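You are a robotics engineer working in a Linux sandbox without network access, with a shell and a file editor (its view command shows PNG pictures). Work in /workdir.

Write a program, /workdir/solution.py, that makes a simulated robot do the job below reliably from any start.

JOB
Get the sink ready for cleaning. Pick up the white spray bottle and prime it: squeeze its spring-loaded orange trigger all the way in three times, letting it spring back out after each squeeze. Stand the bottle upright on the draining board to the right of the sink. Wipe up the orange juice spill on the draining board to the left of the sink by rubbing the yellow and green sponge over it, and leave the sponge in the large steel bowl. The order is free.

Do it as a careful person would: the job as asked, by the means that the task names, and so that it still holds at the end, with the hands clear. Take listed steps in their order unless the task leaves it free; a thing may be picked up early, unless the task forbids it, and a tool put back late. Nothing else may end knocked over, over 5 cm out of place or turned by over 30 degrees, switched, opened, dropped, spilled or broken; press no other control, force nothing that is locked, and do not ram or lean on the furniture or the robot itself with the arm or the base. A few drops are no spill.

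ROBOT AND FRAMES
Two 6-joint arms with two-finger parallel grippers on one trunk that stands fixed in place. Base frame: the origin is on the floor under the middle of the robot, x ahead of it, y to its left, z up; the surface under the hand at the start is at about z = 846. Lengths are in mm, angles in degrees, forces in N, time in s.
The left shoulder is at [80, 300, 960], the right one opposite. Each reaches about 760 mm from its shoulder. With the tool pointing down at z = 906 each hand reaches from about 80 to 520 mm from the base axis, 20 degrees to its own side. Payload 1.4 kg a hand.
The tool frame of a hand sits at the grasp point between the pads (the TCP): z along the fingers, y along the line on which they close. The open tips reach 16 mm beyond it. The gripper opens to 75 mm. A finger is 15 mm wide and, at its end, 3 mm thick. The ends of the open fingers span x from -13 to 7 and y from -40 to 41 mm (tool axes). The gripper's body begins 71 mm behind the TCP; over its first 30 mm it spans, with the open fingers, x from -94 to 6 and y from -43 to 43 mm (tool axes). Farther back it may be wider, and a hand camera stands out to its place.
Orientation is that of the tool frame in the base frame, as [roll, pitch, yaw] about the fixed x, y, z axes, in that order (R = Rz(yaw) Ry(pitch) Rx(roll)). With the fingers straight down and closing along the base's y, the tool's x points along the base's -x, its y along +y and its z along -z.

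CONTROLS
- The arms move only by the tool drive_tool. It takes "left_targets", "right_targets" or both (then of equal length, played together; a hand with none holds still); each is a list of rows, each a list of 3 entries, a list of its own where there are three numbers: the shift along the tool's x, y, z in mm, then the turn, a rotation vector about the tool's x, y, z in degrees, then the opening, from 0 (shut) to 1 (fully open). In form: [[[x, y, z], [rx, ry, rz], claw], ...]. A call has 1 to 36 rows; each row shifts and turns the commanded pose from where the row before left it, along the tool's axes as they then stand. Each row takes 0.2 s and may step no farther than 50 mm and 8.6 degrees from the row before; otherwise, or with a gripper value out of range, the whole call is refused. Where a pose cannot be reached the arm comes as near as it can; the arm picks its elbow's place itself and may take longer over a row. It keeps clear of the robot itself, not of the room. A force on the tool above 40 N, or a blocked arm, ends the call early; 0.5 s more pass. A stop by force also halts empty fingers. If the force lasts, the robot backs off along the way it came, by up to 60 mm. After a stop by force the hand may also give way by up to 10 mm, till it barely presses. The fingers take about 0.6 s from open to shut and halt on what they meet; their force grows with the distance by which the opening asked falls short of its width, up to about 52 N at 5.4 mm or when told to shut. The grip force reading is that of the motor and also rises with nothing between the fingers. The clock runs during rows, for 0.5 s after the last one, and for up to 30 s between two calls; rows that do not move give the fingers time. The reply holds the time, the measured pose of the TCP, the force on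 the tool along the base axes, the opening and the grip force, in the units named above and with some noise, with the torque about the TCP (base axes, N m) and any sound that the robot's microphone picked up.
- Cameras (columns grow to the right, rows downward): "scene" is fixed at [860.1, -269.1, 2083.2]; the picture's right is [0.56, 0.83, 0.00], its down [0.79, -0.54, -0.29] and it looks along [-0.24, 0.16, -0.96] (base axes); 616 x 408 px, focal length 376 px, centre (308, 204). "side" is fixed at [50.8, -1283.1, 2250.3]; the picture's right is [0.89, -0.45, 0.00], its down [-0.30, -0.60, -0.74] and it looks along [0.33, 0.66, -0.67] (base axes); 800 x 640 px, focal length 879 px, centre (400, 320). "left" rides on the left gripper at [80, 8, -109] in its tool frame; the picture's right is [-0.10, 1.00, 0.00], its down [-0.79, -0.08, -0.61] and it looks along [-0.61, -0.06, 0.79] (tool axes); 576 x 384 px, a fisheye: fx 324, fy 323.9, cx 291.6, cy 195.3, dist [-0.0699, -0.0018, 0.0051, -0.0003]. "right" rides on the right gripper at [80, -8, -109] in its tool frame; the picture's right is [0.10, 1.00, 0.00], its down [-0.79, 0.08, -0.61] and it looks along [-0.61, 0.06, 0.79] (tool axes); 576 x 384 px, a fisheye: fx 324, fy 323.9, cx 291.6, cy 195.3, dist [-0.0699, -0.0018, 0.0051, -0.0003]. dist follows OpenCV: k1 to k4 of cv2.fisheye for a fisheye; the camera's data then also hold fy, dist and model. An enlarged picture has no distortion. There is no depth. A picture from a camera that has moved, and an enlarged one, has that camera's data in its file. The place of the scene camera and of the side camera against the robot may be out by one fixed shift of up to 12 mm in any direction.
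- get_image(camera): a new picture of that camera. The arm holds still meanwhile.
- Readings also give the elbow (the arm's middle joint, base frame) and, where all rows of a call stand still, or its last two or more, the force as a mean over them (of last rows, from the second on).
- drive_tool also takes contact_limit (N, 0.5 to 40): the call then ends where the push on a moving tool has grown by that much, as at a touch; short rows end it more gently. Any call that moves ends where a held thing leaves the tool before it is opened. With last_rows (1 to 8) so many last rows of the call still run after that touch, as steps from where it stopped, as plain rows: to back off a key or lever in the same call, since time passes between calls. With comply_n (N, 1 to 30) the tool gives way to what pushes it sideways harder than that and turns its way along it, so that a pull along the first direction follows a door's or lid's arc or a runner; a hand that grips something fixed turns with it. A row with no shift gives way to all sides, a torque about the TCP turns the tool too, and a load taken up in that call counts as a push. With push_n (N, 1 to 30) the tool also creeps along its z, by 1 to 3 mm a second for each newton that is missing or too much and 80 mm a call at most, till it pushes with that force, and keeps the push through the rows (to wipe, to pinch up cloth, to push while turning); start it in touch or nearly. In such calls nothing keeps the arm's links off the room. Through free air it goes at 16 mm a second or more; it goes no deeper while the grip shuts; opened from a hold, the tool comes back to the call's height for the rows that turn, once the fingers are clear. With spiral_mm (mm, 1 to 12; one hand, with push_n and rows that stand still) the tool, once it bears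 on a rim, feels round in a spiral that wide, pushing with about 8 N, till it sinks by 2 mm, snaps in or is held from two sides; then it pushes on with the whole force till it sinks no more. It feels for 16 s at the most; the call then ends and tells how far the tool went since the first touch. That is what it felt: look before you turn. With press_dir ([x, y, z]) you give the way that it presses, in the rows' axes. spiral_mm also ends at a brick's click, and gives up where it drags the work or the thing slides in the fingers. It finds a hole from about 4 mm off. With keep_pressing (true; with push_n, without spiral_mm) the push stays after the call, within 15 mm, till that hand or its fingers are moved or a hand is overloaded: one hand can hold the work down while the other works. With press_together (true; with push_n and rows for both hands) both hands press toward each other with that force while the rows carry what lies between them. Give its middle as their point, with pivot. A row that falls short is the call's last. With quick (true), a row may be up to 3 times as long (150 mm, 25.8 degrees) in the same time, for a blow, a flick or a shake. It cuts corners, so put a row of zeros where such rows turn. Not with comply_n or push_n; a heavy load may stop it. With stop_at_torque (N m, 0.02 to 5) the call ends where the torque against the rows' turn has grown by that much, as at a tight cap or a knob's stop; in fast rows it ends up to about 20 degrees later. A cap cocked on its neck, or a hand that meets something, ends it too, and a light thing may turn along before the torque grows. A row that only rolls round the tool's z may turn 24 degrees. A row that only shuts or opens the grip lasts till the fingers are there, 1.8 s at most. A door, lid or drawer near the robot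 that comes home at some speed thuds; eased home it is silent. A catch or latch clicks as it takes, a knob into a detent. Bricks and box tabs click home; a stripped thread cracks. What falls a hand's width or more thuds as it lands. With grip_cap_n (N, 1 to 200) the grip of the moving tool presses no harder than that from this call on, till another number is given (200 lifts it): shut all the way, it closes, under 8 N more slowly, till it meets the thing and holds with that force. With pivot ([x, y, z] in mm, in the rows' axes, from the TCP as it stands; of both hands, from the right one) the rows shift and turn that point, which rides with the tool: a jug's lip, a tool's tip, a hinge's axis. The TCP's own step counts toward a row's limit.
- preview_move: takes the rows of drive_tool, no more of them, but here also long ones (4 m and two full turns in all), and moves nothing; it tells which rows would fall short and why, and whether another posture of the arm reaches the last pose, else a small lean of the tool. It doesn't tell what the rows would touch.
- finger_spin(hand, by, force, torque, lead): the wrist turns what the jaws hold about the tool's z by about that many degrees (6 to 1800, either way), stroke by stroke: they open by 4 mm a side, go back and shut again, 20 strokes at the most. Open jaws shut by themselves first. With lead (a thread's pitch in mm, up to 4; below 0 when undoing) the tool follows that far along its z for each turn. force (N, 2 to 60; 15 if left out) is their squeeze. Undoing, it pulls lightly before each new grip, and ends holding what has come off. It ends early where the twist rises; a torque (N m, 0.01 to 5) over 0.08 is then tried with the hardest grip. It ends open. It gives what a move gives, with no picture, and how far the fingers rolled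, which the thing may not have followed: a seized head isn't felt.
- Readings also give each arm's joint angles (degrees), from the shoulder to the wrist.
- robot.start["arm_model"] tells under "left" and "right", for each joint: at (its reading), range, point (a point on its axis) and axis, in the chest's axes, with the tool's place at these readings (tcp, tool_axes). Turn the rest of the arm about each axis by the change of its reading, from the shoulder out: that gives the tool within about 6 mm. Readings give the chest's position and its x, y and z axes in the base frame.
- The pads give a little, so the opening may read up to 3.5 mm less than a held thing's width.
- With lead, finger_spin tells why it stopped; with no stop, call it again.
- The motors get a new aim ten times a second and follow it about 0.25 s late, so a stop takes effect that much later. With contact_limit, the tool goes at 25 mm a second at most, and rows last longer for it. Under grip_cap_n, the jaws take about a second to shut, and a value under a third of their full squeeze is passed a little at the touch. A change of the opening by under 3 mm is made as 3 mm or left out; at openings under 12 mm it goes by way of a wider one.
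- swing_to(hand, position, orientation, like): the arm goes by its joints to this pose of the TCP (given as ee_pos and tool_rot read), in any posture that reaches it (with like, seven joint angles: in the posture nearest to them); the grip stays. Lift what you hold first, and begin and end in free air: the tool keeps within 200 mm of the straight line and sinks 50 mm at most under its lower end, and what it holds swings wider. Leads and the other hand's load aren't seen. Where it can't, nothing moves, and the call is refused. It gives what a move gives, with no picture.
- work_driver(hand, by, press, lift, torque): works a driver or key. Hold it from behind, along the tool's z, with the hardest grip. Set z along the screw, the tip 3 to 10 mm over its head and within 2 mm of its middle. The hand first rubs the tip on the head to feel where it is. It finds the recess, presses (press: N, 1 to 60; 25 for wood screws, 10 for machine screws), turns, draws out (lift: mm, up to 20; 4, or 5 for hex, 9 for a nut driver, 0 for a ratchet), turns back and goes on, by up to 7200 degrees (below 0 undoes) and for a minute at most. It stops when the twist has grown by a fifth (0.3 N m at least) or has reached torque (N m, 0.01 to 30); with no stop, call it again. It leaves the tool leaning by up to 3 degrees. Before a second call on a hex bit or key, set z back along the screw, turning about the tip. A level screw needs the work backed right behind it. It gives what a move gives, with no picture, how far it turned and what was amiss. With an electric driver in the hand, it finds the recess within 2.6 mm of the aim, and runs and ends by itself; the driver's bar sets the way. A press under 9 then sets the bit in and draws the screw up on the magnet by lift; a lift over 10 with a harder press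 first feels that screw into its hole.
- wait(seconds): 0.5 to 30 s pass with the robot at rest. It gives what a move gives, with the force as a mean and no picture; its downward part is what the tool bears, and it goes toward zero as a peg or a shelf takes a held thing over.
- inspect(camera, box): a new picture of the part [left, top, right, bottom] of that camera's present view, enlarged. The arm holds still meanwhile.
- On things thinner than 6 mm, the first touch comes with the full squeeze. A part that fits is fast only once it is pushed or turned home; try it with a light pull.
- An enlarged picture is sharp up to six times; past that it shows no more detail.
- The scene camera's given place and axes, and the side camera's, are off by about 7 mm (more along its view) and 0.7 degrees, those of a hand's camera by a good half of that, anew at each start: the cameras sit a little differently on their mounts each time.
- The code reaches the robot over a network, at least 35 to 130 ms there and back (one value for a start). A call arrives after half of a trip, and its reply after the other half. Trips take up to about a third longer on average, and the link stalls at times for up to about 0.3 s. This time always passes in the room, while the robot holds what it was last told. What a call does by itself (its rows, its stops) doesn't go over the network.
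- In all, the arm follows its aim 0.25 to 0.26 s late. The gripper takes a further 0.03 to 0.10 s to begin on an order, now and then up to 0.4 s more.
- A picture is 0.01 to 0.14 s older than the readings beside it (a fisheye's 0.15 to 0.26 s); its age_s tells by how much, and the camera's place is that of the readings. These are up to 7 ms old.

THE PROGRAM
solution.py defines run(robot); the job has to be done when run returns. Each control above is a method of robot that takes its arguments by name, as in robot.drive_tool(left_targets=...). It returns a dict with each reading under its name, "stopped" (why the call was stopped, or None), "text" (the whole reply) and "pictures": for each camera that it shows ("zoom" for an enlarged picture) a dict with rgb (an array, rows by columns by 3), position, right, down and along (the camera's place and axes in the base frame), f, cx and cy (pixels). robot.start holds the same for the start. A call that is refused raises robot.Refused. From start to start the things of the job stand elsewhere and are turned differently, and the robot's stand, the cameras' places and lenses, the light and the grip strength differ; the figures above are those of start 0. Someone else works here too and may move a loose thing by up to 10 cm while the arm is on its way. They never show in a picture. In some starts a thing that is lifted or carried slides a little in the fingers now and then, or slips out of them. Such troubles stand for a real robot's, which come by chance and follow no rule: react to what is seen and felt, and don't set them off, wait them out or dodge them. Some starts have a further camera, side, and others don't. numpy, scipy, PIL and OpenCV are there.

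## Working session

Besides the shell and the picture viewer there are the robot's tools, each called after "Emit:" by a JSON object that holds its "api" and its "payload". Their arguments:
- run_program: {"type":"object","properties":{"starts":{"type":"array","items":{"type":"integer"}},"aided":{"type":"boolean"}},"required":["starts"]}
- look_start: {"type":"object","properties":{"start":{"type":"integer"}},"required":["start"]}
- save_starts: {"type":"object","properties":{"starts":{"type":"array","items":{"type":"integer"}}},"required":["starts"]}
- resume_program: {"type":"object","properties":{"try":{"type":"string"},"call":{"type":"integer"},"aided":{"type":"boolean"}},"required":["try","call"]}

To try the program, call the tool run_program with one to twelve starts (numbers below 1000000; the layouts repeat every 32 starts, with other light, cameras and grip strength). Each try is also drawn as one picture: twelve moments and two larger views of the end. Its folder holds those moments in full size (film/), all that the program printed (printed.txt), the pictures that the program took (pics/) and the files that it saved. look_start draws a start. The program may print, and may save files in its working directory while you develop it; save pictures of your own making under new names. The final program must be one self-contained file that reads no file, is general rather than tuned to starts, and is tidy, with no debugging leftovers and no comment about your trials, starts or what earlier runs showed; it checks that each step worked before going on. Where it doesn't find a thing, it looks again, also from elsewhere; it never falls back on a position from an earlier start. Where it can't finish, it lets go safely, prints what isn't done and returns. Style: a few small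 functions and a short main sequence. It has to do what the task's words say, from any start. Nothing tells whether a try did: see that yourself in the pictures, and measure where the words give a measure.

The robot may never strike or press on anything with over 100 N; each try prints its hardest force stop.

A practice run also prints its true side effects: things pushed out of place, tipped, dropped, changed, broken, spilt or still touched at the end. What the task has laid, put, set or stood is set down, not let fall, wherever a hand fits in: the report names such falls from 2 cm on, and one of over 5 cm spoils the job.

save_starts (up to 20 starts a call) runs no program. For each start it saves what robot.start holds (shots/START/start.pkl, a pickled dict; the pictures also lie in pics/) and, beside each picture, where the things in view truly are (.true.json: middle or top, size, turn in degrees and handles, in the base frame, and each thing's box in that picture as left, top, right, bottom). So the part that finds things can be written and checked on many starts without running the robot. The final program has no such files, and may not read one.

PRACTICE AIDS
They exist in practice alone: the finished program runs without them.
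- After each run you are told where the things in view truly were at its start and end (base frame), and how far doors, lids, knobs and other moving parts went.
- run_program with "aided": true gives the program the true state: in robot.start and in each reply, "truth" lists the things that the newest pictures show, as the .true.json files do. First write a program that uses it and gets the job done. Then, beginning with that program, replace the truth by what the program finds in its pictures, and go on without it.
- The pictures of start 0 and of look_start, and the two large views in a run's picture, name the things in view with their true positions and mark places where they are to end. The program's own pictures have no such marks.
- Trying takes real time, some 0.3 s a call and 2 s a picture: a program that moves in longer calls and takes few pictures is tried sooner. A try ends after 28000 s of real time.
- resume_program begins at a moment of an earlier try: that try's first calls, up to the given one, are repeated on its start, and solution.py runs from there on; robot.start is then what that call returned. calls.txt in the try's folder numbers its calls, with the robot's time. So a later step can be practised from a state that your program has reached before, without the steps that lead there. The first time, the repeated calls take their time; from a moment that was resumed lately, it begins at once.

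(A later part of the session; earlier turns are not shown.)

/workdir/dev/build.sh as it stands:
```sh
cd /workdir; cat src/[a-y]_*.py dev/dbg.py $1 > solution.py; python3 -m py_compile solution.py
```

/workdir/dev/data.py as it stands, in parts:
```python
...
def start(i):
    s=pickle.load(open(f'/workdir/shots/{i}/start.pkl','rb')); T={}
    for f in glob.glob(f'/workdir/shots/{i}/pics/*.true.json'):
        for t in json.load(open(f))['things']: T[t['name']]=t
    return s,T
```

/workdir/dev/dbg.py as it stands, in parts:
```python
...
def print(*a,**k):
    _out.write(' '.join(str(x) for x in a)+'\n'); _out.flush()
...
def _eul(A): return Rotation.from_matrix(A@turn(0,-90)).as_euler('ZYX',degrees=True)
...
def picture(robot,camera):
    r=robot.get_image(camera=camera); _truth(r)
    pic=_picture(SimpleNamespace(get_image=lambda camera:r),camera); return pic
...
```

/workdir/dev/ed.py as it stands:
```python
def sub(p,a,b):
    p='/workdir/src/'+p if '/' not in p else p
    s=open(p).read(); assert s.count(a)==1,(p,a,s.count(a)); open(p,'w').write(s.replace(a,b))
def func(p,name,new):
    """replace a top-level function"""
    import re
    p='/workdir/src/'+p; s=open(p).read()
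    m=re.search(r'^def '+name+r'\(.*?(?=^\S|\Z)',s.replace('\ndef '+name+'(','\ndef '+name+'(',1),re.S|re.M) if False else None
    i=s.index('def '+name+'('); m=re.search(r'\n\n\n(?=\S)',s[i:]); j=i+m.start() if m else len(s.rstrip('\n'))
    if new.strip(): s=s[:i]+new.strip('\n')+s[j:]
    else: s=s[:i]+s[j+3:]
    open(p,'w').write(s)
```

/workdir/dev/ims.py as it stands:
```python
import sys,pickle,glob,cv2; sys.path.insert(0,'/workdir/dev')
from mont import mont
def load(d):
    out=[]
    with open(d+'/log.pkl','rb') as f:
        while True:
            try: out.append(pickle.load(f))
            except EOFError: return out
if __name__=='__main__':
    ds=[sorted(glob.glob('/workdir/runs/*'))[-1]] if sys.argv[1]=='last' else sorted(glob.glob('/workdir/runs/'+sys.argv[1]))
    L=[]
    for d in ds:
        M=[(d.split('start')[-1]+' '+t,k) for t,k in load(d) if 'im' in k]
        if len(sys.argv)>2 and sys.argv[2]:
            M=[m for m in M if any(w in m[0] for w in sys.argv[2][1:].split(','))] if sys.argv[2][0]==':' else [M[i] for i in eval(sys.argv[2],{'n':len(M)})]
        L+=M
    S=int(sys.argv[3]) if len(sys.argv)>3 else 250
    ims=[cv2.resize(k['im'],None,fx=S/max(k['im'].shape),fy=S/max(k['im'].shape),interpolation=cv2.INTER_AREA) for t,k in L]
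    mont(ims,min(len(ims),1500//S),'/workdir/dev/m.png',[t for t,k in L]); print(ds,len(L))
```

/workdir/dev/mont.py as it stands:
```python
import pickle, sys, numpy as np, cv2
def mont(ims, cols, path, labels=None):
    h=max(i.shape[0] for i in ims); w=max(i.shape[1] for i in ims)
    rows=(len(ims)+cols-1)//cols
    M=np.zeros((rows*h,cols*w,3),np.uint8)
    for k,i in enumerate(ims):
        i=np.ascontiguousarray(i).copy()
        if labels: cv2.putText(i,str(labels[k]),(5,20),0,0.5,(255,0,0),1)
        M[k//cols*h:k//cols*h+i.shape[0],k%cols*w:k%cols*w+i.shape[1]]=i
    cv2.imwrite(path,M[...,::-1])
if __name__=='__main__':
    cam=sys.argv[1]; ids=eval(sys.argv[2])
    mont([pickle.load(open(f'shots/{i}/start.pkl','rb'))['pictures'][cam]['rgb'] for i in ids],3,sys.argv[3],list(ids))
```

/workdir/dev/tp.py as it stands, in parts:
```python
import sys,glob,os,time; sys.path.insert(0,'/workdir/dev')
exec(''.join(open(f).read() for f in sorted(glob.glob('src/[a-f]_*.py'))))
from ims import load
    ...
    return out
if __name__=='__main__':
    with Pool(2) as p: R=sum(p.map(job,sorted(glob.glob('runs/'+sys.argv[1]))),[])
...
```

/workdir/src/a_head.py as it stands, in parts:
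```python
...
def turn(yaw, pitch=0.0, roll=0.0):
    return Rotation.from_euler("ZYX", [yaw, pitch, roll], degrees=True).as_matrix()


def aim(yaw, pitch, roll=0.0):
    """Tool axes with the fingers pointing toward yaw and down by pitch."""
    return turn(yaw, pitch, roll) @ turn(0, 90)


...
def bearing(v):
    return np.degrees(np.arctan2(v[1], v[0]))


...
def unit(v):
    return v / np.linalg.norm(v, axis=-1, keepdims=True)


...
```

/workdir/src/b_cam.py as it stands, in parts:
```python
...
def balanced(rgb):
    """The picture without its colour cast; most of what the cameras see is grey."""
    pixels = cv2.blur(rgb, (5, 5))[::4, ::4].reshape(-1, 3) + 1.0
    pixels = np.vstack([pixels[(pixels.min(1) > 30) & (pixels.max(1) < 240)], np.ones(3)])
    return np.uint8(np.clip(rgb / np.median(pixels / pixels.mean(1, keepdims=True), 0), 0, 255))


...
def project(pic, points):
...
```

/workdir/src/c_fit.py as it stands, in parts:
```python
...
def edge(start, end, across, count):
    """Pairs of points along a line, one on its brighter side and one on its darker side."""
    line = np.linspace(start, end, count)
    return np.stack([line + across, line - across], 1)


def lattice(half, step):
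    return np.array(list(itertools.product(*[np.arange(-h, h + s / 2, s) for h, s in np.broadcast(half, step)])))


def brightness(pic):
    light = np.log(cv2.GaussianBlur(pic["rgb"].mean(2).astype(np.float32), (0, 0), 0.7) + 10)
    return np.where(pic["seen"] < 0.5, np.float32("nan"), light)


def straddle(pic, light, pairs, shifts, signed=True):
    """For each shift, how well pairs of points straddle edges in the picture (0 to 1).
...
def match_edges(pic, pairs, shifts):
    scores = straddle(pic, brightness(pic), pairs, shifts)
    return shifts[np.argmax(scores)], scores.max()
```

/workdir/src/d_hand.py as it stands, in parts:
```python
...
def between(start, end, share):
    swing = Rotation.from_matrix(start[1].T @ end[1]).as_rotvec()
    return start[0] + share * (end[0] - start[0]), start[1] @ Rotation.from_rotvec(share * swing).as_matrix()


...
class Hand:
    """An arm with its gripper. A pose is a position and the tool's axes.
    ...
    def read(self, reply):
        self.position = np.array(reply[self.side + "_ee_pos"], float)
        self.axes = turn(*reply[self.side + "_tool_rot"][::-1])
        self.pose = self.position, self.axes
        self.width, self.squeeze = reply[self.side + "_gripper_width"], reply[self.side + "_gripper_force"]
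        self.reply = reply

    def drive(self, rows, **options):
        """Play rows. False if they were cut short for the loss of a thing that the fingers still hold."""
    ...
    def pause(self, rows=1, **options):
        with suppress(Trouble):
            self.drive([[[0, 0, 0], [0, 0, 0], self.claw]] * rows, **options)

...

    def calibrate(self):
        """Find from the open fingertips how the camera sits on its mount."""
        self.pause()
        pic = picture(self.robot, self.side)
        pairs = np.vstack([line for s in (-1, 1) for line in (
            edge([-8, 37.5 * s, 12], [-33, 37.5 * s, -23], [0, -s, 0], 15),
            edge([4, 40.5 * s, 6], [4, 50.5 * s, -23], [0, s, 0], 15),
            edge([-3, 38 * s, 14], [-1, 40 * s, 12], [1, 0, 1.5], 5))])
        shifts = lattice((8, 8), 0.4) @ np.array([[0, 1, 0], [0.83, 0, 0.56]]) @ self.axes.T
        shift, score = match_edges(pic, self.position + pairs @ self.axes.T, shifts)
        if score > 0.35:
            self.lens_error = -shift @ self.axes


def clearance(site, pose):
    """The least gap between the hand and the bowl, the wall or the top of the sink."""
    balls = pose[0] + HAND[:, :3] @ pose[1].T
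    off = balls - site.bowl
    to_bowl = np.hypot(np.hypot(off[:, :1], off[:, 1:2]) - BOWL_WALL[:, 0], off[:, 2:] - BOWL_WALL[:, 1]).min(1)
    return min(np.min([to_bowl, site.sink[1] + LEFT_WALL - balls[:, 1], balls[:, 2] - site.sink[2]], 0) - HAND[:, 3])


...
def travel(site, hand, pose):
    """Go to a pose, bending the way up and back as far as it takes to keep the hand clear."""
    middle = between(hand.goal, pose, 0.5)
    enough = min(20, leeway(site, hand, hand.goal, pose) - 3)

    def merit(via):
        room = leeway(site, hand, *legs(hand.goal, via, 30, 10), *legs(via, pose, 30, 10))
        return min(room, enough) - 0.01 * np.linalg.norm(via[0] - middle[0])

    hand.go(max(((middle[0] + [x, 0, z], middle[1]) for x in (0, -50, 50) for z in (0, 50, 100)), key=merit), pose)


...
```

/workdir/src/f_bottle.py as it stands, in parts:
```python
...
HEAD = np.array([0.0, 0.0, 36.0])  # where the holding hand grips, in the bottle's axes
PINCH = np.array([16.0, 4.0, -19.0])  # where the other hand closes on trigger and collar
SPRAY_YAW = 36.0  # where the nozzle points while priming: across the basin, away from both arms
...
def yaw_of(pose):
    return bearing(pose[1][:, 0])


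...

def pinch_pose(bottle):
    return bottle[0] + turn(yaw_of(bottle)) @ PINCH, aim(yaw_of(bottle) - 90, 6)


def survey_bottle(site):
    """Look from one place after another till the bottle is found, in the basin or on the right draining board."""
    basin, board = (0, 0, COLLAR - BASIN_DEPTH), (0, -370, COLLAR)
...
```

```bash
cd /workdir; cut -c1-200 runs/023_start18/dbg.txt; python3 dev/ims.py '023*' '' 490
```

```text
open {'name': 'spray bottle', 'centre': [503.0, -84.0, 898.0], 'size': [111.0, 58.0, 270.0], 'yaw': -147.0, 'tilt': 3, 'foot_top_z': [761.0, 1036.0]} -0.0
R [ 504.9  -73.2 1020.2] [29.8 40.3 -5. ] L [513.  -63.  962.3]
  l t145.7 n2 p[511.5 -66.4 963. ] e[-52.7   6.5  -1.4] lag[ 1.4  3.6 -1. ] [0.1 0.3 0.9] w52.9 g31.5 f[-7.6  6.5  1.4] {'grip_cap_n': 35} ['heard: click']
shut {'name': 'spray bottle', 'centre': [507.0, -82.0, 900.0], 'size': [111.0, 58.0, 270.0], 'yaw': -148.0, 'tilt': 2, 'foot_top_z': [763.0, 1037.0]} 20.0
R [ 507.2  -72.3 1022.4] [29.4 39.5 -5.1] L [511.5 -66.4 963.1]
  l t148.6 n2 p[515.  -59.9 961. ] e[-51.9   6.9  -2.6] lag[-2.1 -2.9  1. ] [-0.8 -0.   2.1] w74.7 g0.0 f[-2.   4.6  0.3] {'grip_cap_n': 200} 
  l t149.4 n1 p[500.4 -45.9 962.6] e[-51.4   6.1  -0.2] lag[-5.6  6.8  3. ] [-1.2  0.8 -0.3] w74.7 g0.1 f[ 6.3 -2.3 -3.3]  
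back {'name': 'spray bottle', 'centre': [489.0, -62.0, 898.0], 'size': [111.0, 58.0, 270.0], 'yaw': -144.0, 'tilt': 2, 'foot_top_z': [762.0, 1035.0]} -0.0
R [ 494.4  -56.9 1020. ] [34.4 40.5 -1.9] L [500.5 -45.8 962.4]
['/workdir/runs/023_start18'] 9
```

View /workdir/dev/m.png

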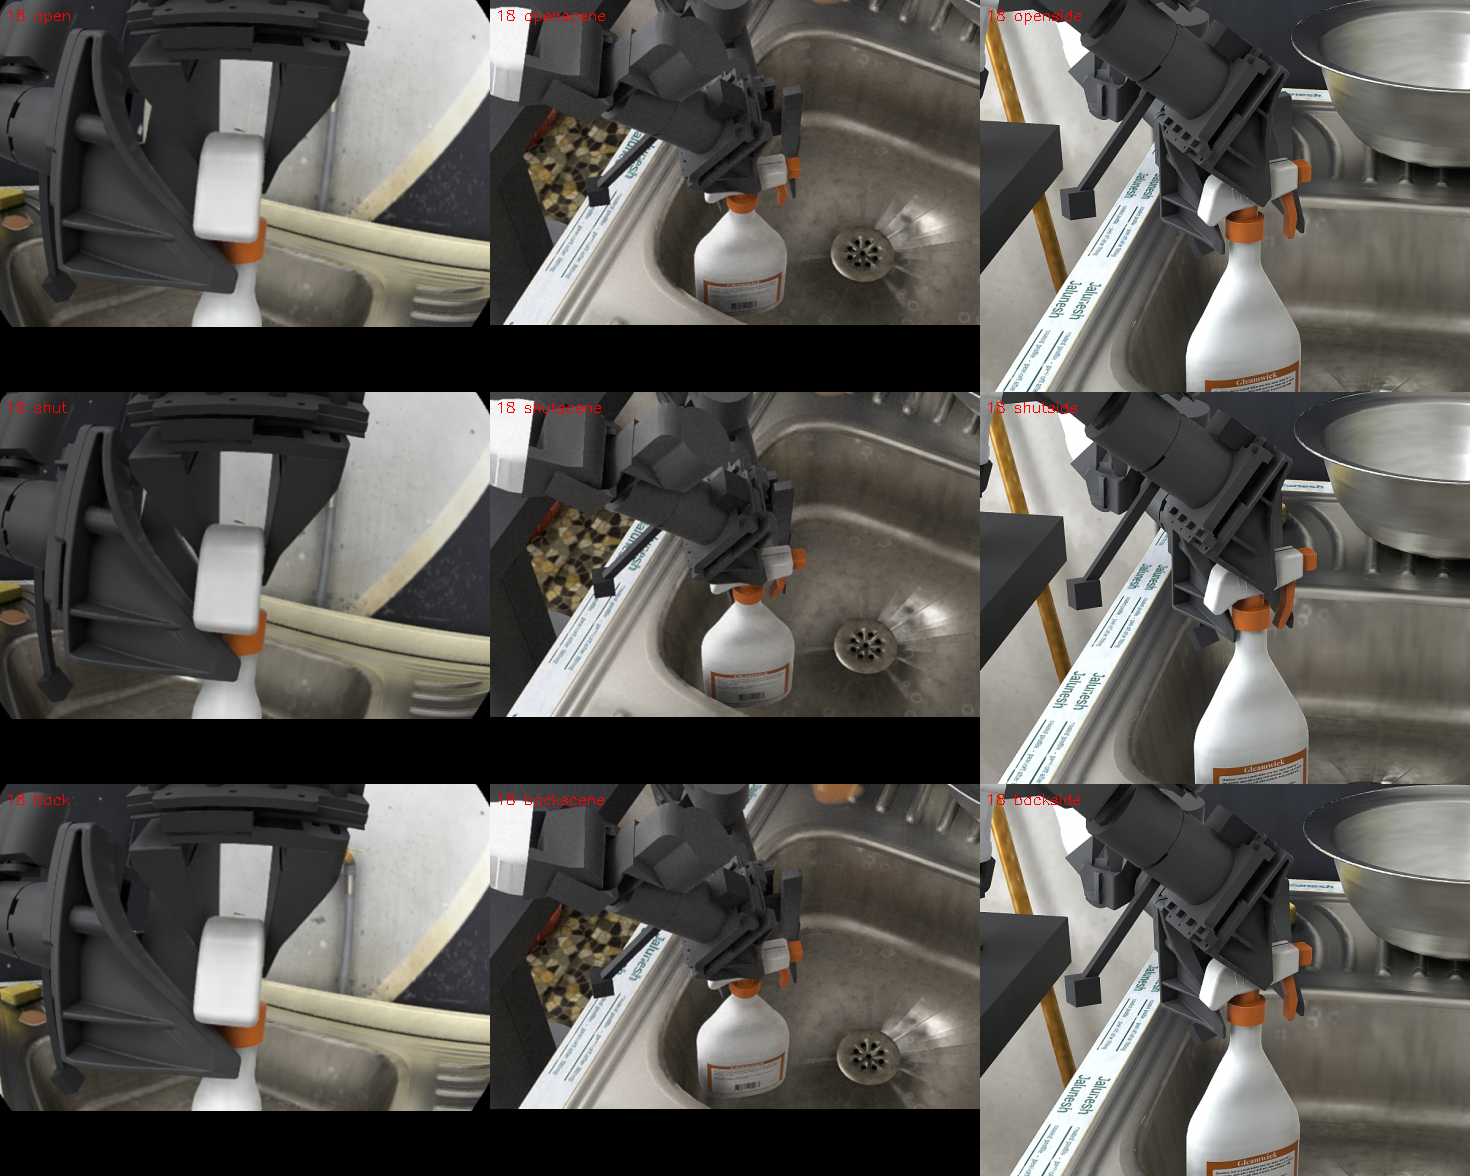

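```bash
cd /workdir; cat > dev/x_look.py <<'E'


def run(robot):
    L,R=Hand(robot,'left'),Hand(robot,'right')
    def both(tag):
        L.pause(3); R.read(L.reply); rel=(L.position-R.position)@turn(bearing(R.axes[:,2]))
        print('>>',tag,'R',R.position,_eul(R.axes),np.array(L.reply['right_ft_force']),'L',L.position,_eul(L.axes),np.array(L.reply['left_ft_force']),'rel',rel)
    both('start')
    r=robot.preview_move(left_targets=[[[0,0,10],[0,0,0],1]]*6); print('>>',r['text'][:900])
    for k in range(5):
        L.drive([[[0,0,8],[0,0,0],1]]); both('fwd%d'%k)
    r=robot.preview_move(left_targets=[[[0,0,10],[0,0,0],1]]*3); print('>>',r['text'][:900])
    print('>>',L.reply['text'][-600:])
E
sh dev/build.sh dev/x_look.py
```

```text
(no output)
```

Emit:
{"api": "resume_program", "payload": {"try": "022_start18", "call": 79, "aided": true}}

```text
start 18: the program ran to its end; ended at 149 s after 13 calls; force stops 0; side effects: spray is still touched; sponge was laid on the spill, not wiped over it; picture: runs/024_start18/film.png
truly, at the start (base frame, mm): spray bottle middle [536.0, -34.0, 832.0], turned 6.0 degrees; spray bottle trigger middle [499.0, -38.0, 922.0], turned to -0.0 degrees (shut 0.0, open 20.0); right draining board top [605.0, -335.0, 846.0], turned -90.0 degrees; sponge middle [406.0, 461.0, 862.0]; large steel bowl middle [675.0, 471.0, 919.0], turned -90.0 degrees; black cupboard door middle [321.0, 331.0, 473.0], turned to 0.0 degrees (shut 0.0, open 92.0); white cupboard door middle [321.0, -211.0, 473.0], turned to 0.0 degrees (shut 0.0, open 110.0)
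truly, at the end (base frame, mm): spray bottle middle [503.0, -84.0, 898.0], turned -147.0 degrees; spray bottle trigger middle [534.0, -60.0, 987.0], turned to -0.0 degrees (shut 0.0, open 20.0); right draining board top [605.0, -335.0, 846.0], turned -90.0 degrees; sponge middle [406.0, 461.0, 862.0]; large steel bowl middle [675.0, 471.0, 919.0], turned -90.0 degrees; tap lever middle [865.0, 38.0, 1234.0], turned to 0.0 degrees (shut 0.0, open 90.0)
truly, parts that move: spray bottle trigger turns from 0 (shut) to 20 (open) degrees: -0 at the start, -0 to -0 on the way, -0 at the end; black cupboard door turns from 0 (shut) to 92 (open) degrees: 0 at the start, 0 to 0 on the way, 0 at the end; white cupboard door turns from 0 (shut) to 110 (open) degrees: 0 at the start, 0 to 0 on the way, 0 at the end; stop cock turns from 0 (shut) to 90 (open) degrees: 90 at the start, 90 to 90 on the way, 90 at the end; tap lever turns from 0 (shut) to 90 (open) degrees: 0 at the start, 0 to 0 on the way, 0 at the end
```

```bash
cd /workdir; grep -v "^  l" runs/024_start18/dbg.txt | cut -c1-330; grep "^  l" runs/024_start18/dbg.txt | grep "\['" | cut -c150-400
```

```text
>> start R [ 492.7  -54.9 1018.6] [35.2 40.7 -1.2] [ 4.8  1.5 -6. ] L [494.5 -41.7 964.8] [-53.    6.1  -0.1] [-2.3  2.5  1.1] rel [  9.1   9.8 -53.8]
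>> every row is in reach
>> fwd0 R [ 494.1  -57.2 1018.8] [34.5 40.8 -1.6] [ 2.7 -0.7 -7.5] L [499.  -45.9 963. ] [-53.    6.3  -0.2] [-4.2  4.1  0.9] rel [ 10.4   6.5 -55.8]
>> fwd1 R [ 496.6  -61.7 1018.8] [33.  40.8 -2.6] [ 3.  -0.1 -7.9] L [503.1 -51.4 961.5] [-53.2   6.5  -0.3] [-5.2  4.7  1. ] rel [ 11.1   5.1 -57.3]
>> fwd2 R [ 499.   -65.9 1018.9] [31.8 40.8 -3.5] [ 4.  -0.6 -7.7] L [507.3 -56.8 959.8] [-53.3   6.6  -0.3] [-5.   6.5  0.3] rel [ 11.8   3.4 -59.1]
>> fwd3 R [ 501.1  -70.  1019. ] [30.7 40.8 -4.4] [ 3.1 -1.9 -8.4] L [512.5 -62.7 956.9] [-53.4   6.9  -0.4] [-6.1  6.8  1.2] rel [ 13.5   0.5 -62.1]
>> fwd4 R [ 505.1  -73.7 1020.4] [29.6 40.3 -5. ] [ 4.4 -3.4 -8.9] L [517.8 -67.1 957.1] [-53.4   6.9  -0.5] [-6.7  8.6  1.8] rel [ 14.3  -0.5 -63.3]
>> every row is in reach
>> _joint angles: [33.3, 32.1, 0.0, 109.1, -43.8, 70.1, -2.1]
left_elbow: [193.9, 212.2, 1184.0]
right_ee_pos: [505.1, -73.7, 1020.4]
right_tool_rot: [-174.2, 49.4, -142.8]
right_ft_force: [4.4, -3.4, -8.9]
right_mean force: [4.24, -3.13, -8.26]
right_ft_torque: [0.15, -0.1, 0.17]
right_gripper_width: 23.8
right_gripper_force: 52.7
right_joint angles: [26.8, 15.8, 0.0, 89.0, 25.5, 87.8, -6.7]
right_elbow: [142.1, -258.1, 1213.8]
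left joints allow a turn about the tool's z of: [110.0, -120.0]
chest position: [-0.0, -0.3, 960.1]
chest axes: [[1.0, 0.0, -0.0001], [0.0, 1.0, 0.0], [0.0001, 0.0, 1.0]]
```

```bash
cd /workdir; cat dev/data.py; cat > dev/tl.py <<'E'
import sys,glob,os,time; sys.path.insert(0,'/workdir/dev')
exec(''.join(open(f).read() for f in sorted(glob.glob('src/[a-f]_*.py'))))
from data import start
from multiprocessing import Pool
cv2.setNumThreads(1)
np.set_printoptions(precision=1,suppress=True,linewidth=170)
def P(s,c): return picture(SimpleNamespace(get_image=lambda camera:s),c)
B=np.array([[0, 1, 0], [0.83, 0, 0.56],[-0.56,0,0.83]])
def cal(pic,pos,axes,w):
    h=w/2
    pairs = np.vstack([line for s in (-1, 1) for line in (
            edge([-8, h * s, 12], [-33, h * s, -23], [0, -s, 0], 15),
            edge([4, (h+3) * s, 6], [4, (h+13) * s, -23], [0, s, 0], 15),
            edge([-3, (h+.5) * s, 14], [-1, (h+2.5) * s, 12], [1, 0, 1.5], 5))])
    g=lattice((8,8,18),(.8,.8,1.5))
    sh,sc=match_edges(pic,pos+pairs@axes.T,g@B@axes.T)
    sh,sc=match_edges(pic,pos+pairs@axes.T,sh+lattice((1.2,1.2,3),(.2,.2,.3))@B@axes.T)
    return -sh@axes@B.T,sc
def job(i):
    s,T=start(i); out=[]
    for side in('left','right'):
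        out.append(cal(P(s,side),np.array(s[side+'_ee_pos']),turn(*s[side+'_tool_rot'][::-1]),s[side+'_gripper_width']))
    return i,out
if __name__=='__main__':
    D={12:27,13:17,16:2,26:6,27:27,8:14,11:2,21:13,29:8,3:5,9:23,14:9,15:4,17:9,18:29,19:9,20:11,25:6,34:0,39:22,41:17}
    with Pool(2) as p: R=p.map(job,sorted(D,key=D.get))
    for i,o in R: print(i,D[i],o[0][0],round(o[0][1],2),'  right',o[1][0],round(o[1][1],2))
E
time python3 dev/tl.py
```

```text
import pickle, json, glob, numpy as np
def start(i):
    s=pickle.load(open(f'/workdir/shots/{i}/start.pkl','rb')); T={}
    for f in glob.glob(f'/workdir/shots/{i}/pics/*.true.json'):
        for t in json.load(open(f))['things']: T[t['name']]=t
    return s,T
34 0 [-2.  -5.2  3. ] 0.52   right [ 1.4 -2.   3.9] 0.74
16 2 [-2.8  0.4  6. ] 0.52   right [-0.4  2.   2.7] 0.69
11 2 [ 0.4 -2.2  0.6] 0.59   right [-2.8 -4.8 -0.6] 0.69
15 4 [ 1.4 -3.   1.8] 0.41   right [ 1.2 -3.2 -4.5] 0.71
3 5 [-0.2 -2.2 -5.7] 0.4   right [ 1.4 -3.  -1.2] 0.76
26 6 [-1.  -3.4  1.2] 0.49   right [ 0.2 -2.2  0.3] 0.72
25 6 [-0.2 -1.6  2.4] 0.52   right [ 2.6 -1.6 -3.3] 0.66
29 8 [ 2.8 -0.6 -2.7] 0.66   right [1.6 2.  2.1] 0.71
14 9 [ 0.8 -0.8 -0.6] 0.49   right [-2.2  5.  -6. ] 0.7
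17 9 [-2.4 -1.4 -0.6] 0.47   right [ 3.   3.4 -5.7] 0.72
19 9 [-2.2 -4.6  3.6] 0.61   right [ 0.4 -1.4 -5.7] 0.72
20 11 [  1.   -1.4 -18. ] 0.5   right [3.2 0.8 8.4] 0.77
21 13 [-7.   0.2  7.2] 0.52   right [ 5.8 -1.8 -9.3] 0.68
8 14 [ 5.  -1.2  3. ] 0.66   right [-0.4  2.  -1.8] 0.68
13 17 [-0.4 -2.4 -2.7] 0.56   right [-1.8 -0.4  5.7] 0.72
41 17 [ 1.4 -1.8 -4.5] 0.56   right [-0.6 -1.2  0.3] 0.69
39 22 [ 0.6 -5.   0. ] 0.59   right [-3.  -6.8 -0.6] 0.73
9 23 [-1.4  0.  -6.3] 0.51   right [ 0.2 -2.4 -6.3] 0.68
12 27 [ -0.4  -3.4 -12.3] 0.64   right [-2.6 -2.2 11.4] 0.71
27 27 [ -1.2  -2.8 -10.2] 0.6   right [2.4 1.  0. ] 0.73
18 29 [  2.   -1.8 -12. ] 0.5   right [-2.4 -0.8 -1.2] 0.71
real	0m8.238s
user	0m10.945s
sys	0m2.829s
```

```bash
cd /workdir; ls runs/022_start18/pics | head -6; cat runs/022_start18/pics/$(ls runs/022_start18/pics | grep left.json | head -1) | head -c 700; cat > dev/tl2.py <<'E'
import sys,glob,os,time; sys.path.insert(0,'/workdir/dev')
exec(''.join(open(f).read() for f in sorted(glob.glob('src/[a-f]_*.py'))))
from data import start
np.set_printoptions(precision=1,suppress=True,linewidth=170)
ims=[]
for i,side in ((19,'right'),(26,'right'),(20,'left'),(12,'left')):
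    s,T=start(i); pic=picture(SimpleNamespace(get_image=lambda camera:s),side)
    pos,axes=np.array(s[side+'_ee_pos']),turn(*s[side+'_tool_rot'][::-1])
    im=np.uint8(255*(pic['rgb']/255)**.6); K=2; im=cv2.resize(im,None,fx=K,fy=K,interpolation=cv2.INTER_CUBIC)
    for sg in(-1,1):
        for l in (edge([-8,37.5*sg,12],[-33,37.5*sg,-23],np.zeros(3),15),edge([4,40.5*sg,6],[4,50.5*sg,-23],np.zeros(3),15),edge([-3,38*sg,14],[-1,40*sg,12],np.zeros(3),5)):
            for u,v in project(pic,pos+l[:,0]@axes.T): cv2.circle(im,(int((u+.5)*K),int((v+.5)*K)),1,(255,0,255),-1)
    ims.append(im[::-1,::-1][:520,200:950])
cv2.imwrite('dev/m.png',np.vstack([np.hstack(ims[:2]),np.hstack(ims[2:])])[...,::-1])
E
python3 dev/tl2.py
```

```text
000_left.json
000_left.png
000_right.json
000_right.png
000_scene.json
000_scene.png
{"position": [317.2, 309.5, 995.7], "right": [0.1021, 0.9947, 0.0072], "down": [0.786, -0.0851, 0.6124], "along": [0.6098, -0.0568, -0.7905], "f": 324.0, "cx": 291.6, "cy": 195.3, "fy": 323.9, "dist": [-0.0699, -0.0018, 0.0051, -0.0003], "model": "fisheye", "age_s": 0.196}
```

View /workdir/dev/m.png

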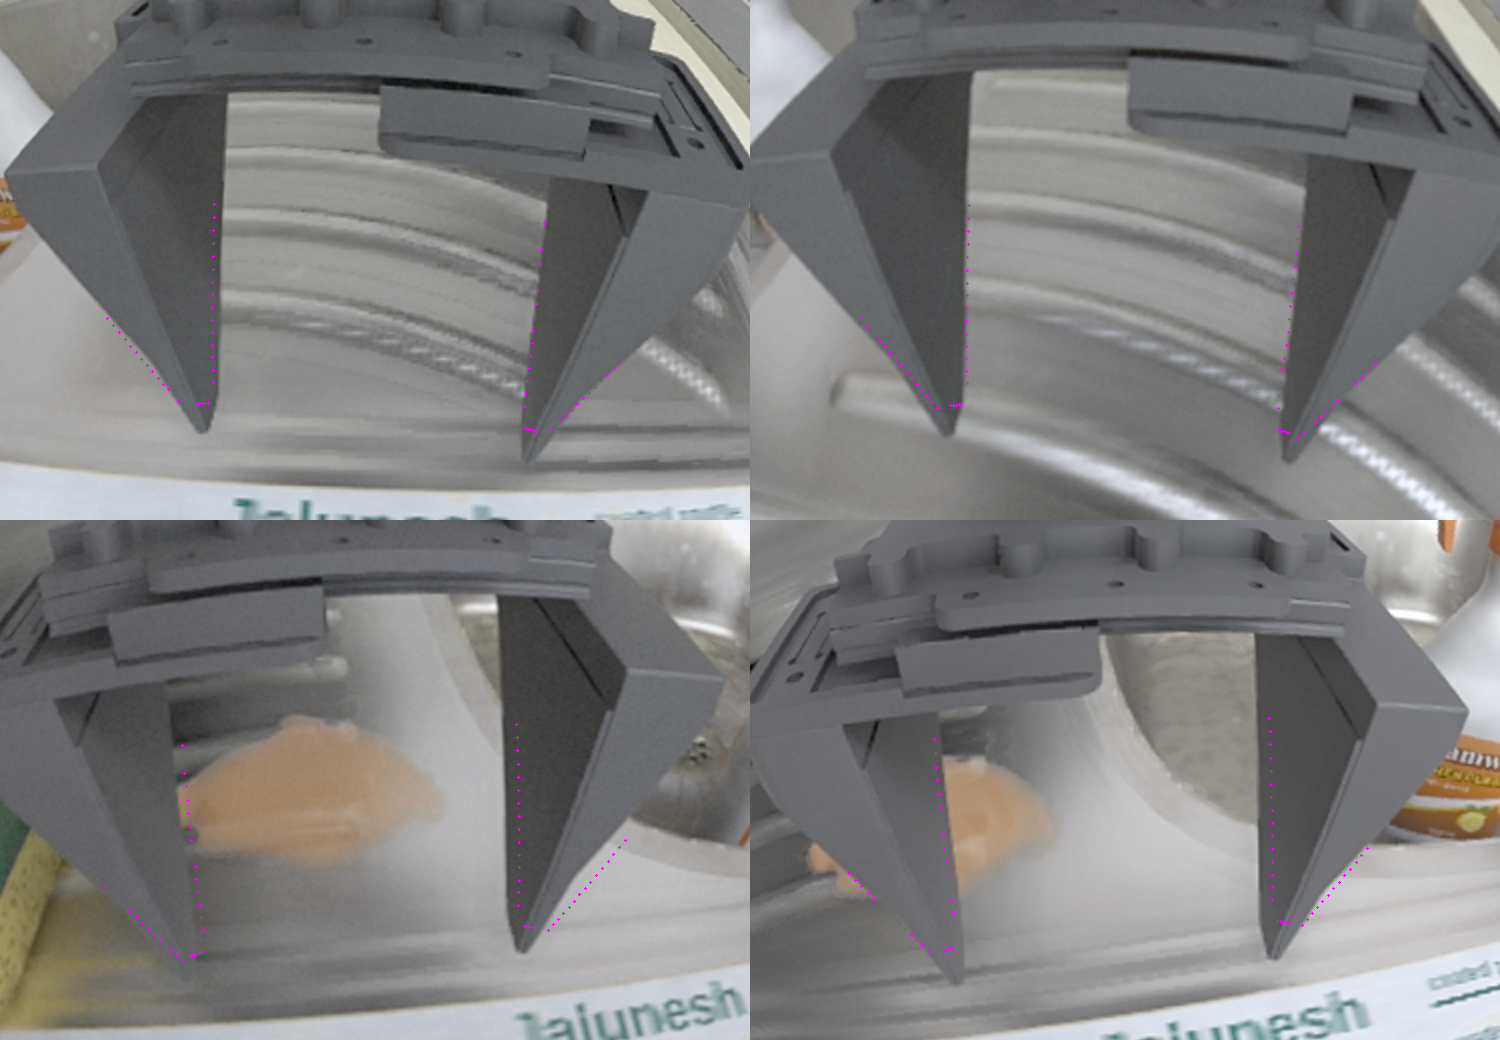

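```bash
cd /workdir; cat > dev/tl3.py <<'E'
import sys,glob,os,time,json,pickle; sys.path.insert(0,'/workdir/dev')
exec(''.join(open(f).read() for f in sorted(glob.glob('src/[a-f]_*.py'))))
from data import start
from PIL import Image
cv2.setNumThreads(1)
np.set_printoptions(precision=1,suppress=True,linewidth=170)
def P(s,c): return picture(SimpleNamespace(get_image=lambda camera:s),c)
def tool(pic,pos,axes):
    q=dict(pic); q['position']=(pic['position']-pos)@axes
    for k in('right','down','along'): q[k]=pic[k]@axes
    q['light']=brightness(q); return q
def load():
    D={}
    for i in [i for i in range(52) if i!=31]:
        s,T=start(i)
        for side in('left','right'):
            D[i,side]=[tool(P(s,side),np.array(s[side+'_ee_pos']),turn(*s[side+'_tool_rot'][::-1]))]
            r=glob.glob(f'runs/02[012]_start{i}')
            if r:
                f=sorted(glob.glob(r[-1]+f'/pics/*_{side}.png'))[1]
                q=dict(D[i,side][0]); q['rgb']=balanced(np.array(Image.open(f).convert('RGB'))); q['light']=brightness(q); D[i,side].append(q)
    return D
B=np.array([[0, 1, 0], [0.83, 0, 0.56],[-0.56,0,0.83]])
def seg(a,b,s,sign,n):
    a,b=np.array(a)*[1,s,1],np.array(b)*[1,s,1]
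    ac=unit(np.cross(b-a,(a+b)/2-[80,0,-109])); ac*=np.sign(ac[1])*sign*s
    return edge(a,b,0.9*ac,n)
def model(v):
    return [np.vstack([seg(a,b,s,sg,n) for s in(-1,1)]) for a,b,sg,n in (
      ([-8+v[0],37.5,12],[-50+v[1],37.5,-38],-1,16),
      ([7,40.5+v[2],10],[7,44.5+v[3],-6],1,8),
      ([7,46+v[4],-12],[7,62+v[5],-50],1,16),
      ([6+v[6],37.5,14],[-4+v[7],37.5,15],-1,5))]
def est(pics,pairs):
    def sc(g): return sum(straddle(p,p['light'],pairs,-g) for p in pics)/len(pics)
    g=lattice((8,8,18),(.8,.8,2))@B; g=g[np.argmax(sc(g))]+lattice((1.2,1.2,3),(.3,.3,.5))@B; s=sc(g)
    return g[np.argmax(s)],s.max()
if __name__=='__main__':
    D=load(); v=np.zeros(8)
    print({k:D[k][0]['position'] for k in list(D)[:8]})
    for it in range(3):
        pairs=np.vstack(model(v)); E={k:est(p,pairs) for k,p in D.items()}
        good=[k for k in E if E[k][1]>.45]; m=np.median([E[k][0] for k in good],0)
        print(it,len(good),'mean',m@B.T,'sd',np.std([E[k][0]@B.T for k in good],0),'score',np.mean([e[1] for e in E.values()]))
        for j in range(4):
            def cost(w):
                u=v.copy(); u[2*j:2*j+2]=w; pr=model(u)[j]
                return -np.mean([straddle(D[k][0],D[k][0]['light'],pr,-(E[k][0]-m)[None])[0] for k in good])
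            G=v[2*j:2*j+2]+lattice((3,3),1 if it==0 else .5)*(1 if it==0 else .5)*(3 if j==0 else 1); c=[cost(w) for w in G]; v[2*j:2*j+2]=G[np.argmin(c)]; print('  ',j,v[2*j:2*j+2],round(-min(c),2))
    pickle.dump(v,open('dev/lens_v.pkl','wb'))
E
time python3 dev/tl3.py
```

```text
{(0, 'left'): array([  80.4,    8.6, -109.4]), (0, 'right'): array([  81.4,   -7.7, -110.7]), (1, 'left'): array([  80.3,    7.6, -109.5]), (1, 'right'): array([  78.7,   -8.5, -109.3]), (2, 'left'): array([  80.6,    7.1, -109.6]), (2, 'right'): array([  80.2,   -8.8, -110.6]), (3, 'left'): array([  79.5,    8.1, -109.4]), (3, 'right'): array([  80.2,   -7. , -110.6])}
0 89 mean [0.5 1.8 1.3] sd [2.6 2.6 6.4] score 0.6078504
   0 [0. 6.] 0.73
   1 [ 0. -2.] 0.75
   2 [-2. -3.] 0.45
   3 [-3.  1.] 0.81
1 96 mean [ 0.1 -0.  -0.6] sd [2.9 2.7 6.2] score 0.6837788
   0 [-0.8  7.5] 0.77
   1 [-0.8 -1.8] 0.79
   2 [-2.2 -3.2] 0.47
   3 [-3.2  2. ] 0.85
2 96 mean [ 0.1 -0.2 -0.5] sd [2.8 2.6 6.2] score 0.6897377
   0 [-0.8  8.2] 0.78
   1 [-0.8 -1.8] 0.79
   2 [-2.5 -3.5] 0.47
   3 [-3.2  3.5] 0.85
real	1m52.364s
user	1m46.594s
sys	0m5.858s
```

```bash
cd /workdir; cat > dev/tl4.py <<'E'
exec(open('dev/tl3.py').read().split("if __name__")[0])
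D=load(); v=pickle.load(open('dev/lens_v.pkl','rb')); M=model(v); pairs=np.vstack(M)
disp={12:27,13:17,16:2,26:6,27:27,8:14,11:2,21:13,29:8,3:5,9:23,14:9,15:4,17:9,18:29,19:9,20:11,25:6,34:0,39:22,41:17}
ims=[]
for i in sorted(disp,key=disp.get):
    o=[]
    for side in('left','right'):
        R=[est(p,pairs) for p in (D[i,side][:1],D[i,side][1:],D[i,side])]
        o.append(' '.join(f"{e@B.T}{s:.2f}" for e,s in R).replace('  ',' '))
        if side=='left' and i in(20,3,15,21):
            pic=D[i,side][1]; im=np.uint8(255*(pic['rgb']/255)**.6); K=2; im=cv2.resize(im,None,fx=K,fy=K,interpolation=cv2.INTER_CUBIC)
            for u,w in project(pic,pairs.mean(1)-R[2][0]): cv2.circle(im,(int((u+.5)*K),int((w+.5)*K)),1,(255,0,255),-1)
            ims.append(im[::-1,::-1][:520,200:950])
    print(i,disp[i],' | '.join(o))
cv2.imwrite('dev/m.png',np.vstack([np.hstack(ims[:2]),np.hstack(ims[2:])])[...,::-1])
E
python3 dev/tl4.py
```

```text
34 0 [-2.1 -3.2 4. ]0.57 [-2.4 -2.7 5.5]0.83 [-2.1 -2.9 5. ]0.69 | [ 1.6 -0.8 4.5]0.81 [1.6 0.3 7.5]0.83 [ 1.3 -0.  6.5]0.81
16 2 [-2.4 0.3 6. ]0.63 [-2.7 1.1 6.5]0.74 [-2.4 1.1 6.5]0.68 | [-0.5 3.2 3.5]0.83 [-0.  4.3 6. ]0.80 [-0.3 3.2 4. ]0.81
11 2 [-0.5 -0.3 5. ]0.70 [-0.3 -0.  4. ]0.77 [-0.3 -0.3 4.5]0.73 | [-2.4 -4.5 -1.5]0.77 [-2.7 -2.6 1. ]0.68 [-2.4 -4.1 -1. ]0.72
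15 4 [1.3 4. 3.5]0.40 [1.6 4.3 1.5]0.80 [1.3 4.3 2.5]0.59 | [ 1.3 -1.6 -2.5]0.80 [ 1.3 -1.3 -2. ]0.73 [ 1.3 -1.6 -2.5]0.77
3 5 [-1.3 1.9 3. ]0.43 [-1.3 -0.5 -0. ]0.88 [-1.6 1.1 1.5]0.63 | [ 1.6 -2.9 -3. ]0.76 [ 1.6 -1.6 -0.5]0.79 [ 1.6 -2.4 -2.5]0.76
26 6 [-1.3 -2.4 3. ]0.51 [-1.1 -2.4 2. ]0.85 [-1.1 -2.4 2.5]0.68 | [-0. -0. 3.]0.80 [-0. -0.6 1.5]0.76 [-0. -0.3 2. ]0.78
25 6 [-0. -0.8 3.5]0.57 [-0. -1.3 2. ]0.81 [-0. -0.8 3.5]0.69 | [ 2.4 0.8 -0. ]0.84 [2.4 1.1 0. ]0.79 [ 2.4 0.8 -0. ]0.81
29 8 [ 2.9 -0. -2.5]0.59 [ 2.9 -0.3 -2.5]0.82 [ 2.9 -0.3 -2.5]0.71 | [1.6 2.7 1.5]0.77 [2.1 3.2 3.5]0.75 [1.9 2.7 2. ]0.76
14 9 [-0.  0.3 0.5]0.46 [0.3 0.8 1. ]0.83 [0.3 0.5 0.5]0.64 | [-2.1 5.6 -6. ]0.78 [-1.6 5.9 -4. ]0.73 [-1.9 5.3 -6. ]0.75
17 9 [-2.7 2.6 3.5]0.48 [-2.7 2.7 2.5]0.83 [-2.7 2.4 3.5]0.65 | [ 2.9 4.5 -4.5]0.79 [ 2.9 4.3 -5.5]0.79 [ 2.9 4.3 -5. ]0.79
19 9 [-2.1 -2.4 5. ]0.54 [-2.1 -2.7 4.5]0.88 [-2.1 -2.7 4.5]0.71 | [ 0.5 -0.6 -5. ]0.82 [ 0.8 0.5 -2.5]0.83 [ 0.5 -0.3 -4.5]0.81
20 11 [ 0.8  0.8 -14.5]0.49 [-2.4 1.6 -3. ]0.69 [-2.4 1.3 -4. ]0.53 | [ 3.2 2.1 10. ]0.81 [ 3.2 2.1 10. ]0.75 [ 3.2 2.1 10. ]0.78
21 13 [ -1.1 -1.1 -17. ]0.56 [-5.1 -0. -4. ]0.72 [ -0.8 -0.8 -17.5]0.51 | [ 5.9 -1.1 -8.5]0.73 [ 5.9 -0. -7. ]0.70 [ 5.9 -0.2 -7. ]0.71
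8 14 [ 4.8 -0.3 3.5]0.78 [ 4.8 -0.8 2.5]0.77 [ 4.8 -0.8 2.5]0.77 | [-0.5 3.4 -0.5]0.81 [-0.5 3.5 -2. ]0.82 [-0.5 3.4 -1. ]0.81
13 17 [-0.3 -0. -0.5]0.51 [-0.3 0.3 -0. ]0.85 [-0.3 0.3 -0. ]0.68 | [-1.6 -0.  6. ]0.82 [-1.3 1.6 8.5]0.78 [-1.6 -0.  6.5]0.79
41 17 [ 1.3 -1.1 -3.5]0.59 [ 1.3 -1.1 -3.5]0.80 [ 1.3 -1.1 -3.5]0.70 | [-0.5 0.8 2.5]0.82 [-0.5 1.6 4.5]0.85 [-0.5 1.6 4.5]0.83
39 22 [ 0.5 -3.8 1. ]0.66 [ 0.5 -2.7 2.5]0.82 [ 0.5 -2.9 2.5]0.73 | [-2.7 -5.6 0.5]0.78 [-2.7 -5.1 1.5]0.75 [-2.7 -5.4 1. ]0.77
9 23 [-1.3 0.3 -6. ]0.52 [-1.1 0.5 -6. ]0.81 [-1.3 0.5 -6. ]0.66 | [-0. -1.3 -5.5]0.80 [ 0.3 -1.3 -5.5]0.85 [-0. -1.3 -5.5]0.82
12 27 [ -0.  -3.2 -13.5]0.59 [ -0.3 -1.6 -10.5]0.86 [ -0.3 -1.5 -11. ]0.72 | [-2.4 -1.6 11. ]0.79 [-2.4 -1.1 13. ]0.76 [-2.4 -1.6 11.5]0.77
27 27 [-0.8 -0.4 -8.5]0.54 [-1.1 -1.1 -9. ]0.84 [-1.1 -1.3 -9.5]0.69 | [ 2.4 1.3 -1. ]0.79 [2.7 1.6 0. ]0.74 [ 2.7 1.3 -1. ]0.76
18 29 [ 1.9 1.1 -9. ]0.50 [ 1.9  0.8 -10. ]0.81 [ 1.9  0.8 -10. ]0.65 | [-2.1 0.5 -0. ]0.79 [-2.7 0.8 -0.5]0.73 [-2.4 0.5 -0. ]0.75
```

View /workdir/dev/m.png

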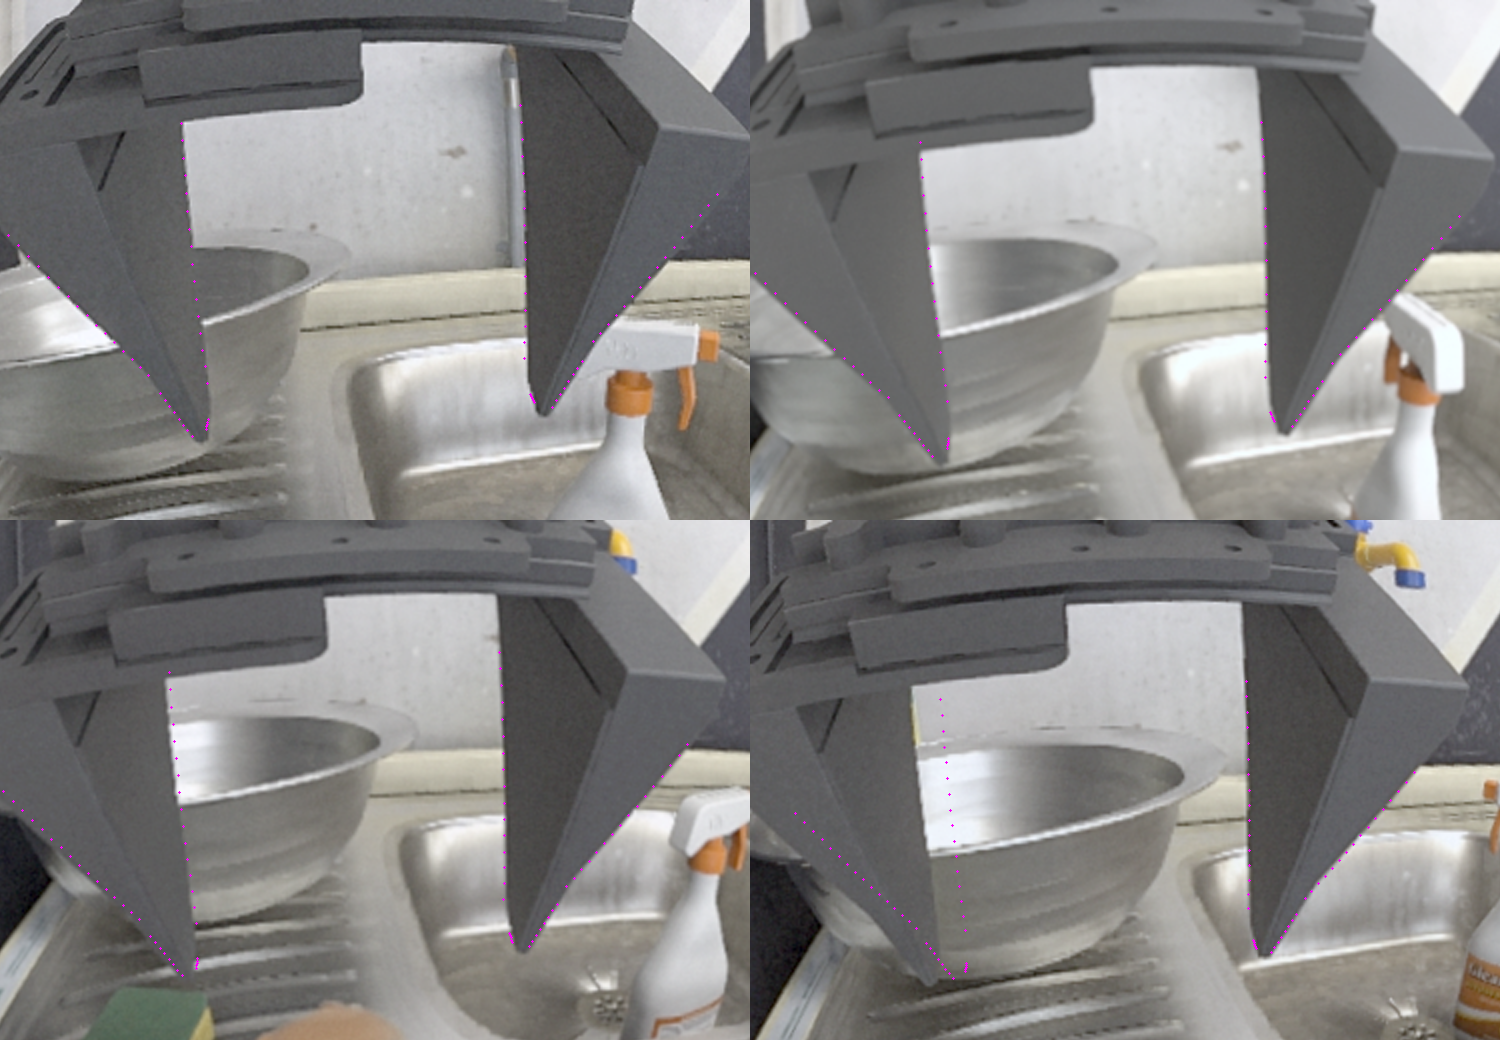

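```bash
cd /workdir; python3 - <<'E'
import sys; sys.path.insert(0,'dev')
from ed import *
s=open('src/d_hand.py').read()
i=s.index('    def calibrate(self):'); j=s.index('def clearance(')
s=s[:i]+'''    def calibrate(self):
        """Find from the outline of the open fingers how the camera sits on its mount."""
        self.pause()
        pic = picture(self.robot, self.side)
        finger = np.vstack([edge([-8.8, 37.5, 12], [-41.8, 37.5, -38], [0, -0.9, 0], 16),
                            edge([3, 37.5, 14], [-0.5, 37.5, 15], [0, -0.9, 0], 5),
                            edge([7, 39.7, 10], [7, 42.7, -6], [0, 1.1, 0], 8),
                            edge([7, 43.5, -12], [7, 58.5, -50], [0, 1.1, 0], 16)])
        pairs = self.position + np.vstack([finger, finger * [1, -1, 1]]) @ self.axes.T
        axes = np.array([pic["right"], pic["down"], pic["along"]])
        shift, _ = match_edges(pic, pairs, lattice((9, 9, 18), (0.6, 0.9, 1.5)) @ axes)
        shift, score = match_edges(pic, pairs, shift + lattice((1.2, 1.2, 3), (0.3, 0.3, 0.5)) @ axes)
        dbg("lens", self.side, -axes @ shift, round(score, 2))
        if score > 0.5:
            self.lens_error = -shift @ self.axes


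'''+s[j:]
open('src/d_hand.py','w').write(s)
sub('d_hand.py','''    middle = between(hand.goal, pose, 0.5)
    enough''','''    if np.linalg.norm(hand.command[0] - hand.position) > 15 + np.linalg.norm(hand.trim[0]):
        hand.command = hand.pose
    middle = between(hand.goal, pose, 0.5)
    enough''')
sub('f_bottle.py','PINCH = np.array([16.0, 4.0, -19.0])','PINCH = np.array([15.5, 3.0, -20.0])')
func('f_bottle.py','pinch_pose','''
def pinch_pose(bottle):
    """The left hand's pose from the side, and a little from the front so that the trigger lies deep between the fingers."""
    yaw = yaw_of(bottle) - 10
    return bottle[0] + turn(yaw) @ PINCH, aim(yaw - 90, 6)
''')
E
cat > dev/tl5.py <<'E'
import sys,glob; sys.path.insert(0,'/workdir/dev')
exec(''.join(open(f).read() for f in sorted(glob.glob('src/[a-f]_*.py'))))
from data import start
from PIL import Image
np.set_printoptions(precision=1,suppress=True,linewidth=170)
def dbg(*a): print(*a[1:],end=' | ')
for i in (20,21,12,27,18,34,39):
    s,T=start(i); r=glob.glob(f'runs/02[012]_start{i}')[-1]; print(i,end=' ')
    for side in('left','right'):
        pic=dict(s['pictures'][side]); pic['rgb']=np.array(Image.open(sorted(glob.glob(r+f'/pics/*_{side}.png'))[1]).convert('RGB'))
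        h=Hand(SimpleNamespace(start=s,get_image=lambda camera:{'pictures':{camera:pic}}),side); h.pause=lambda:0; h.calibrate()
    print()
E
time python3 dev/tl5.py; sh dev/build.sh
```

```text
20 left [-2.7 -1.5 -2. ] 0.69 | right [ 3.  -2.7 10. ] 0.74 | 
21 left [-5.1  1.2 -4. ] 0.71 | right [ 6.3  1.5 -7. ] 0.69 | 
12 left [ -0.6   2.1 -10. ] 0.85 | right [-3.   0.3 12. ] 0.76 | 
27 left [-1.5  2.1 -9.5] 0.83 | right [ 2.7 -1.2 -0.5] 0.71 | 
18 left [  1.2  -0.9 -10. ] 0.81 | right [-2.4 -1.2  0.5] 0.72 | 
34 left [-1.8  2.7  5.5] 0.83 | right [ 1.2 -0.3  7. ] 0.83 | 
39 left [0.9 2.4 3. ] 0.82 | right [-3.3  4.8  1.5] 0.75 | 
real	0m9.191s
user	0m7.546s
sys	0m2.167s
```

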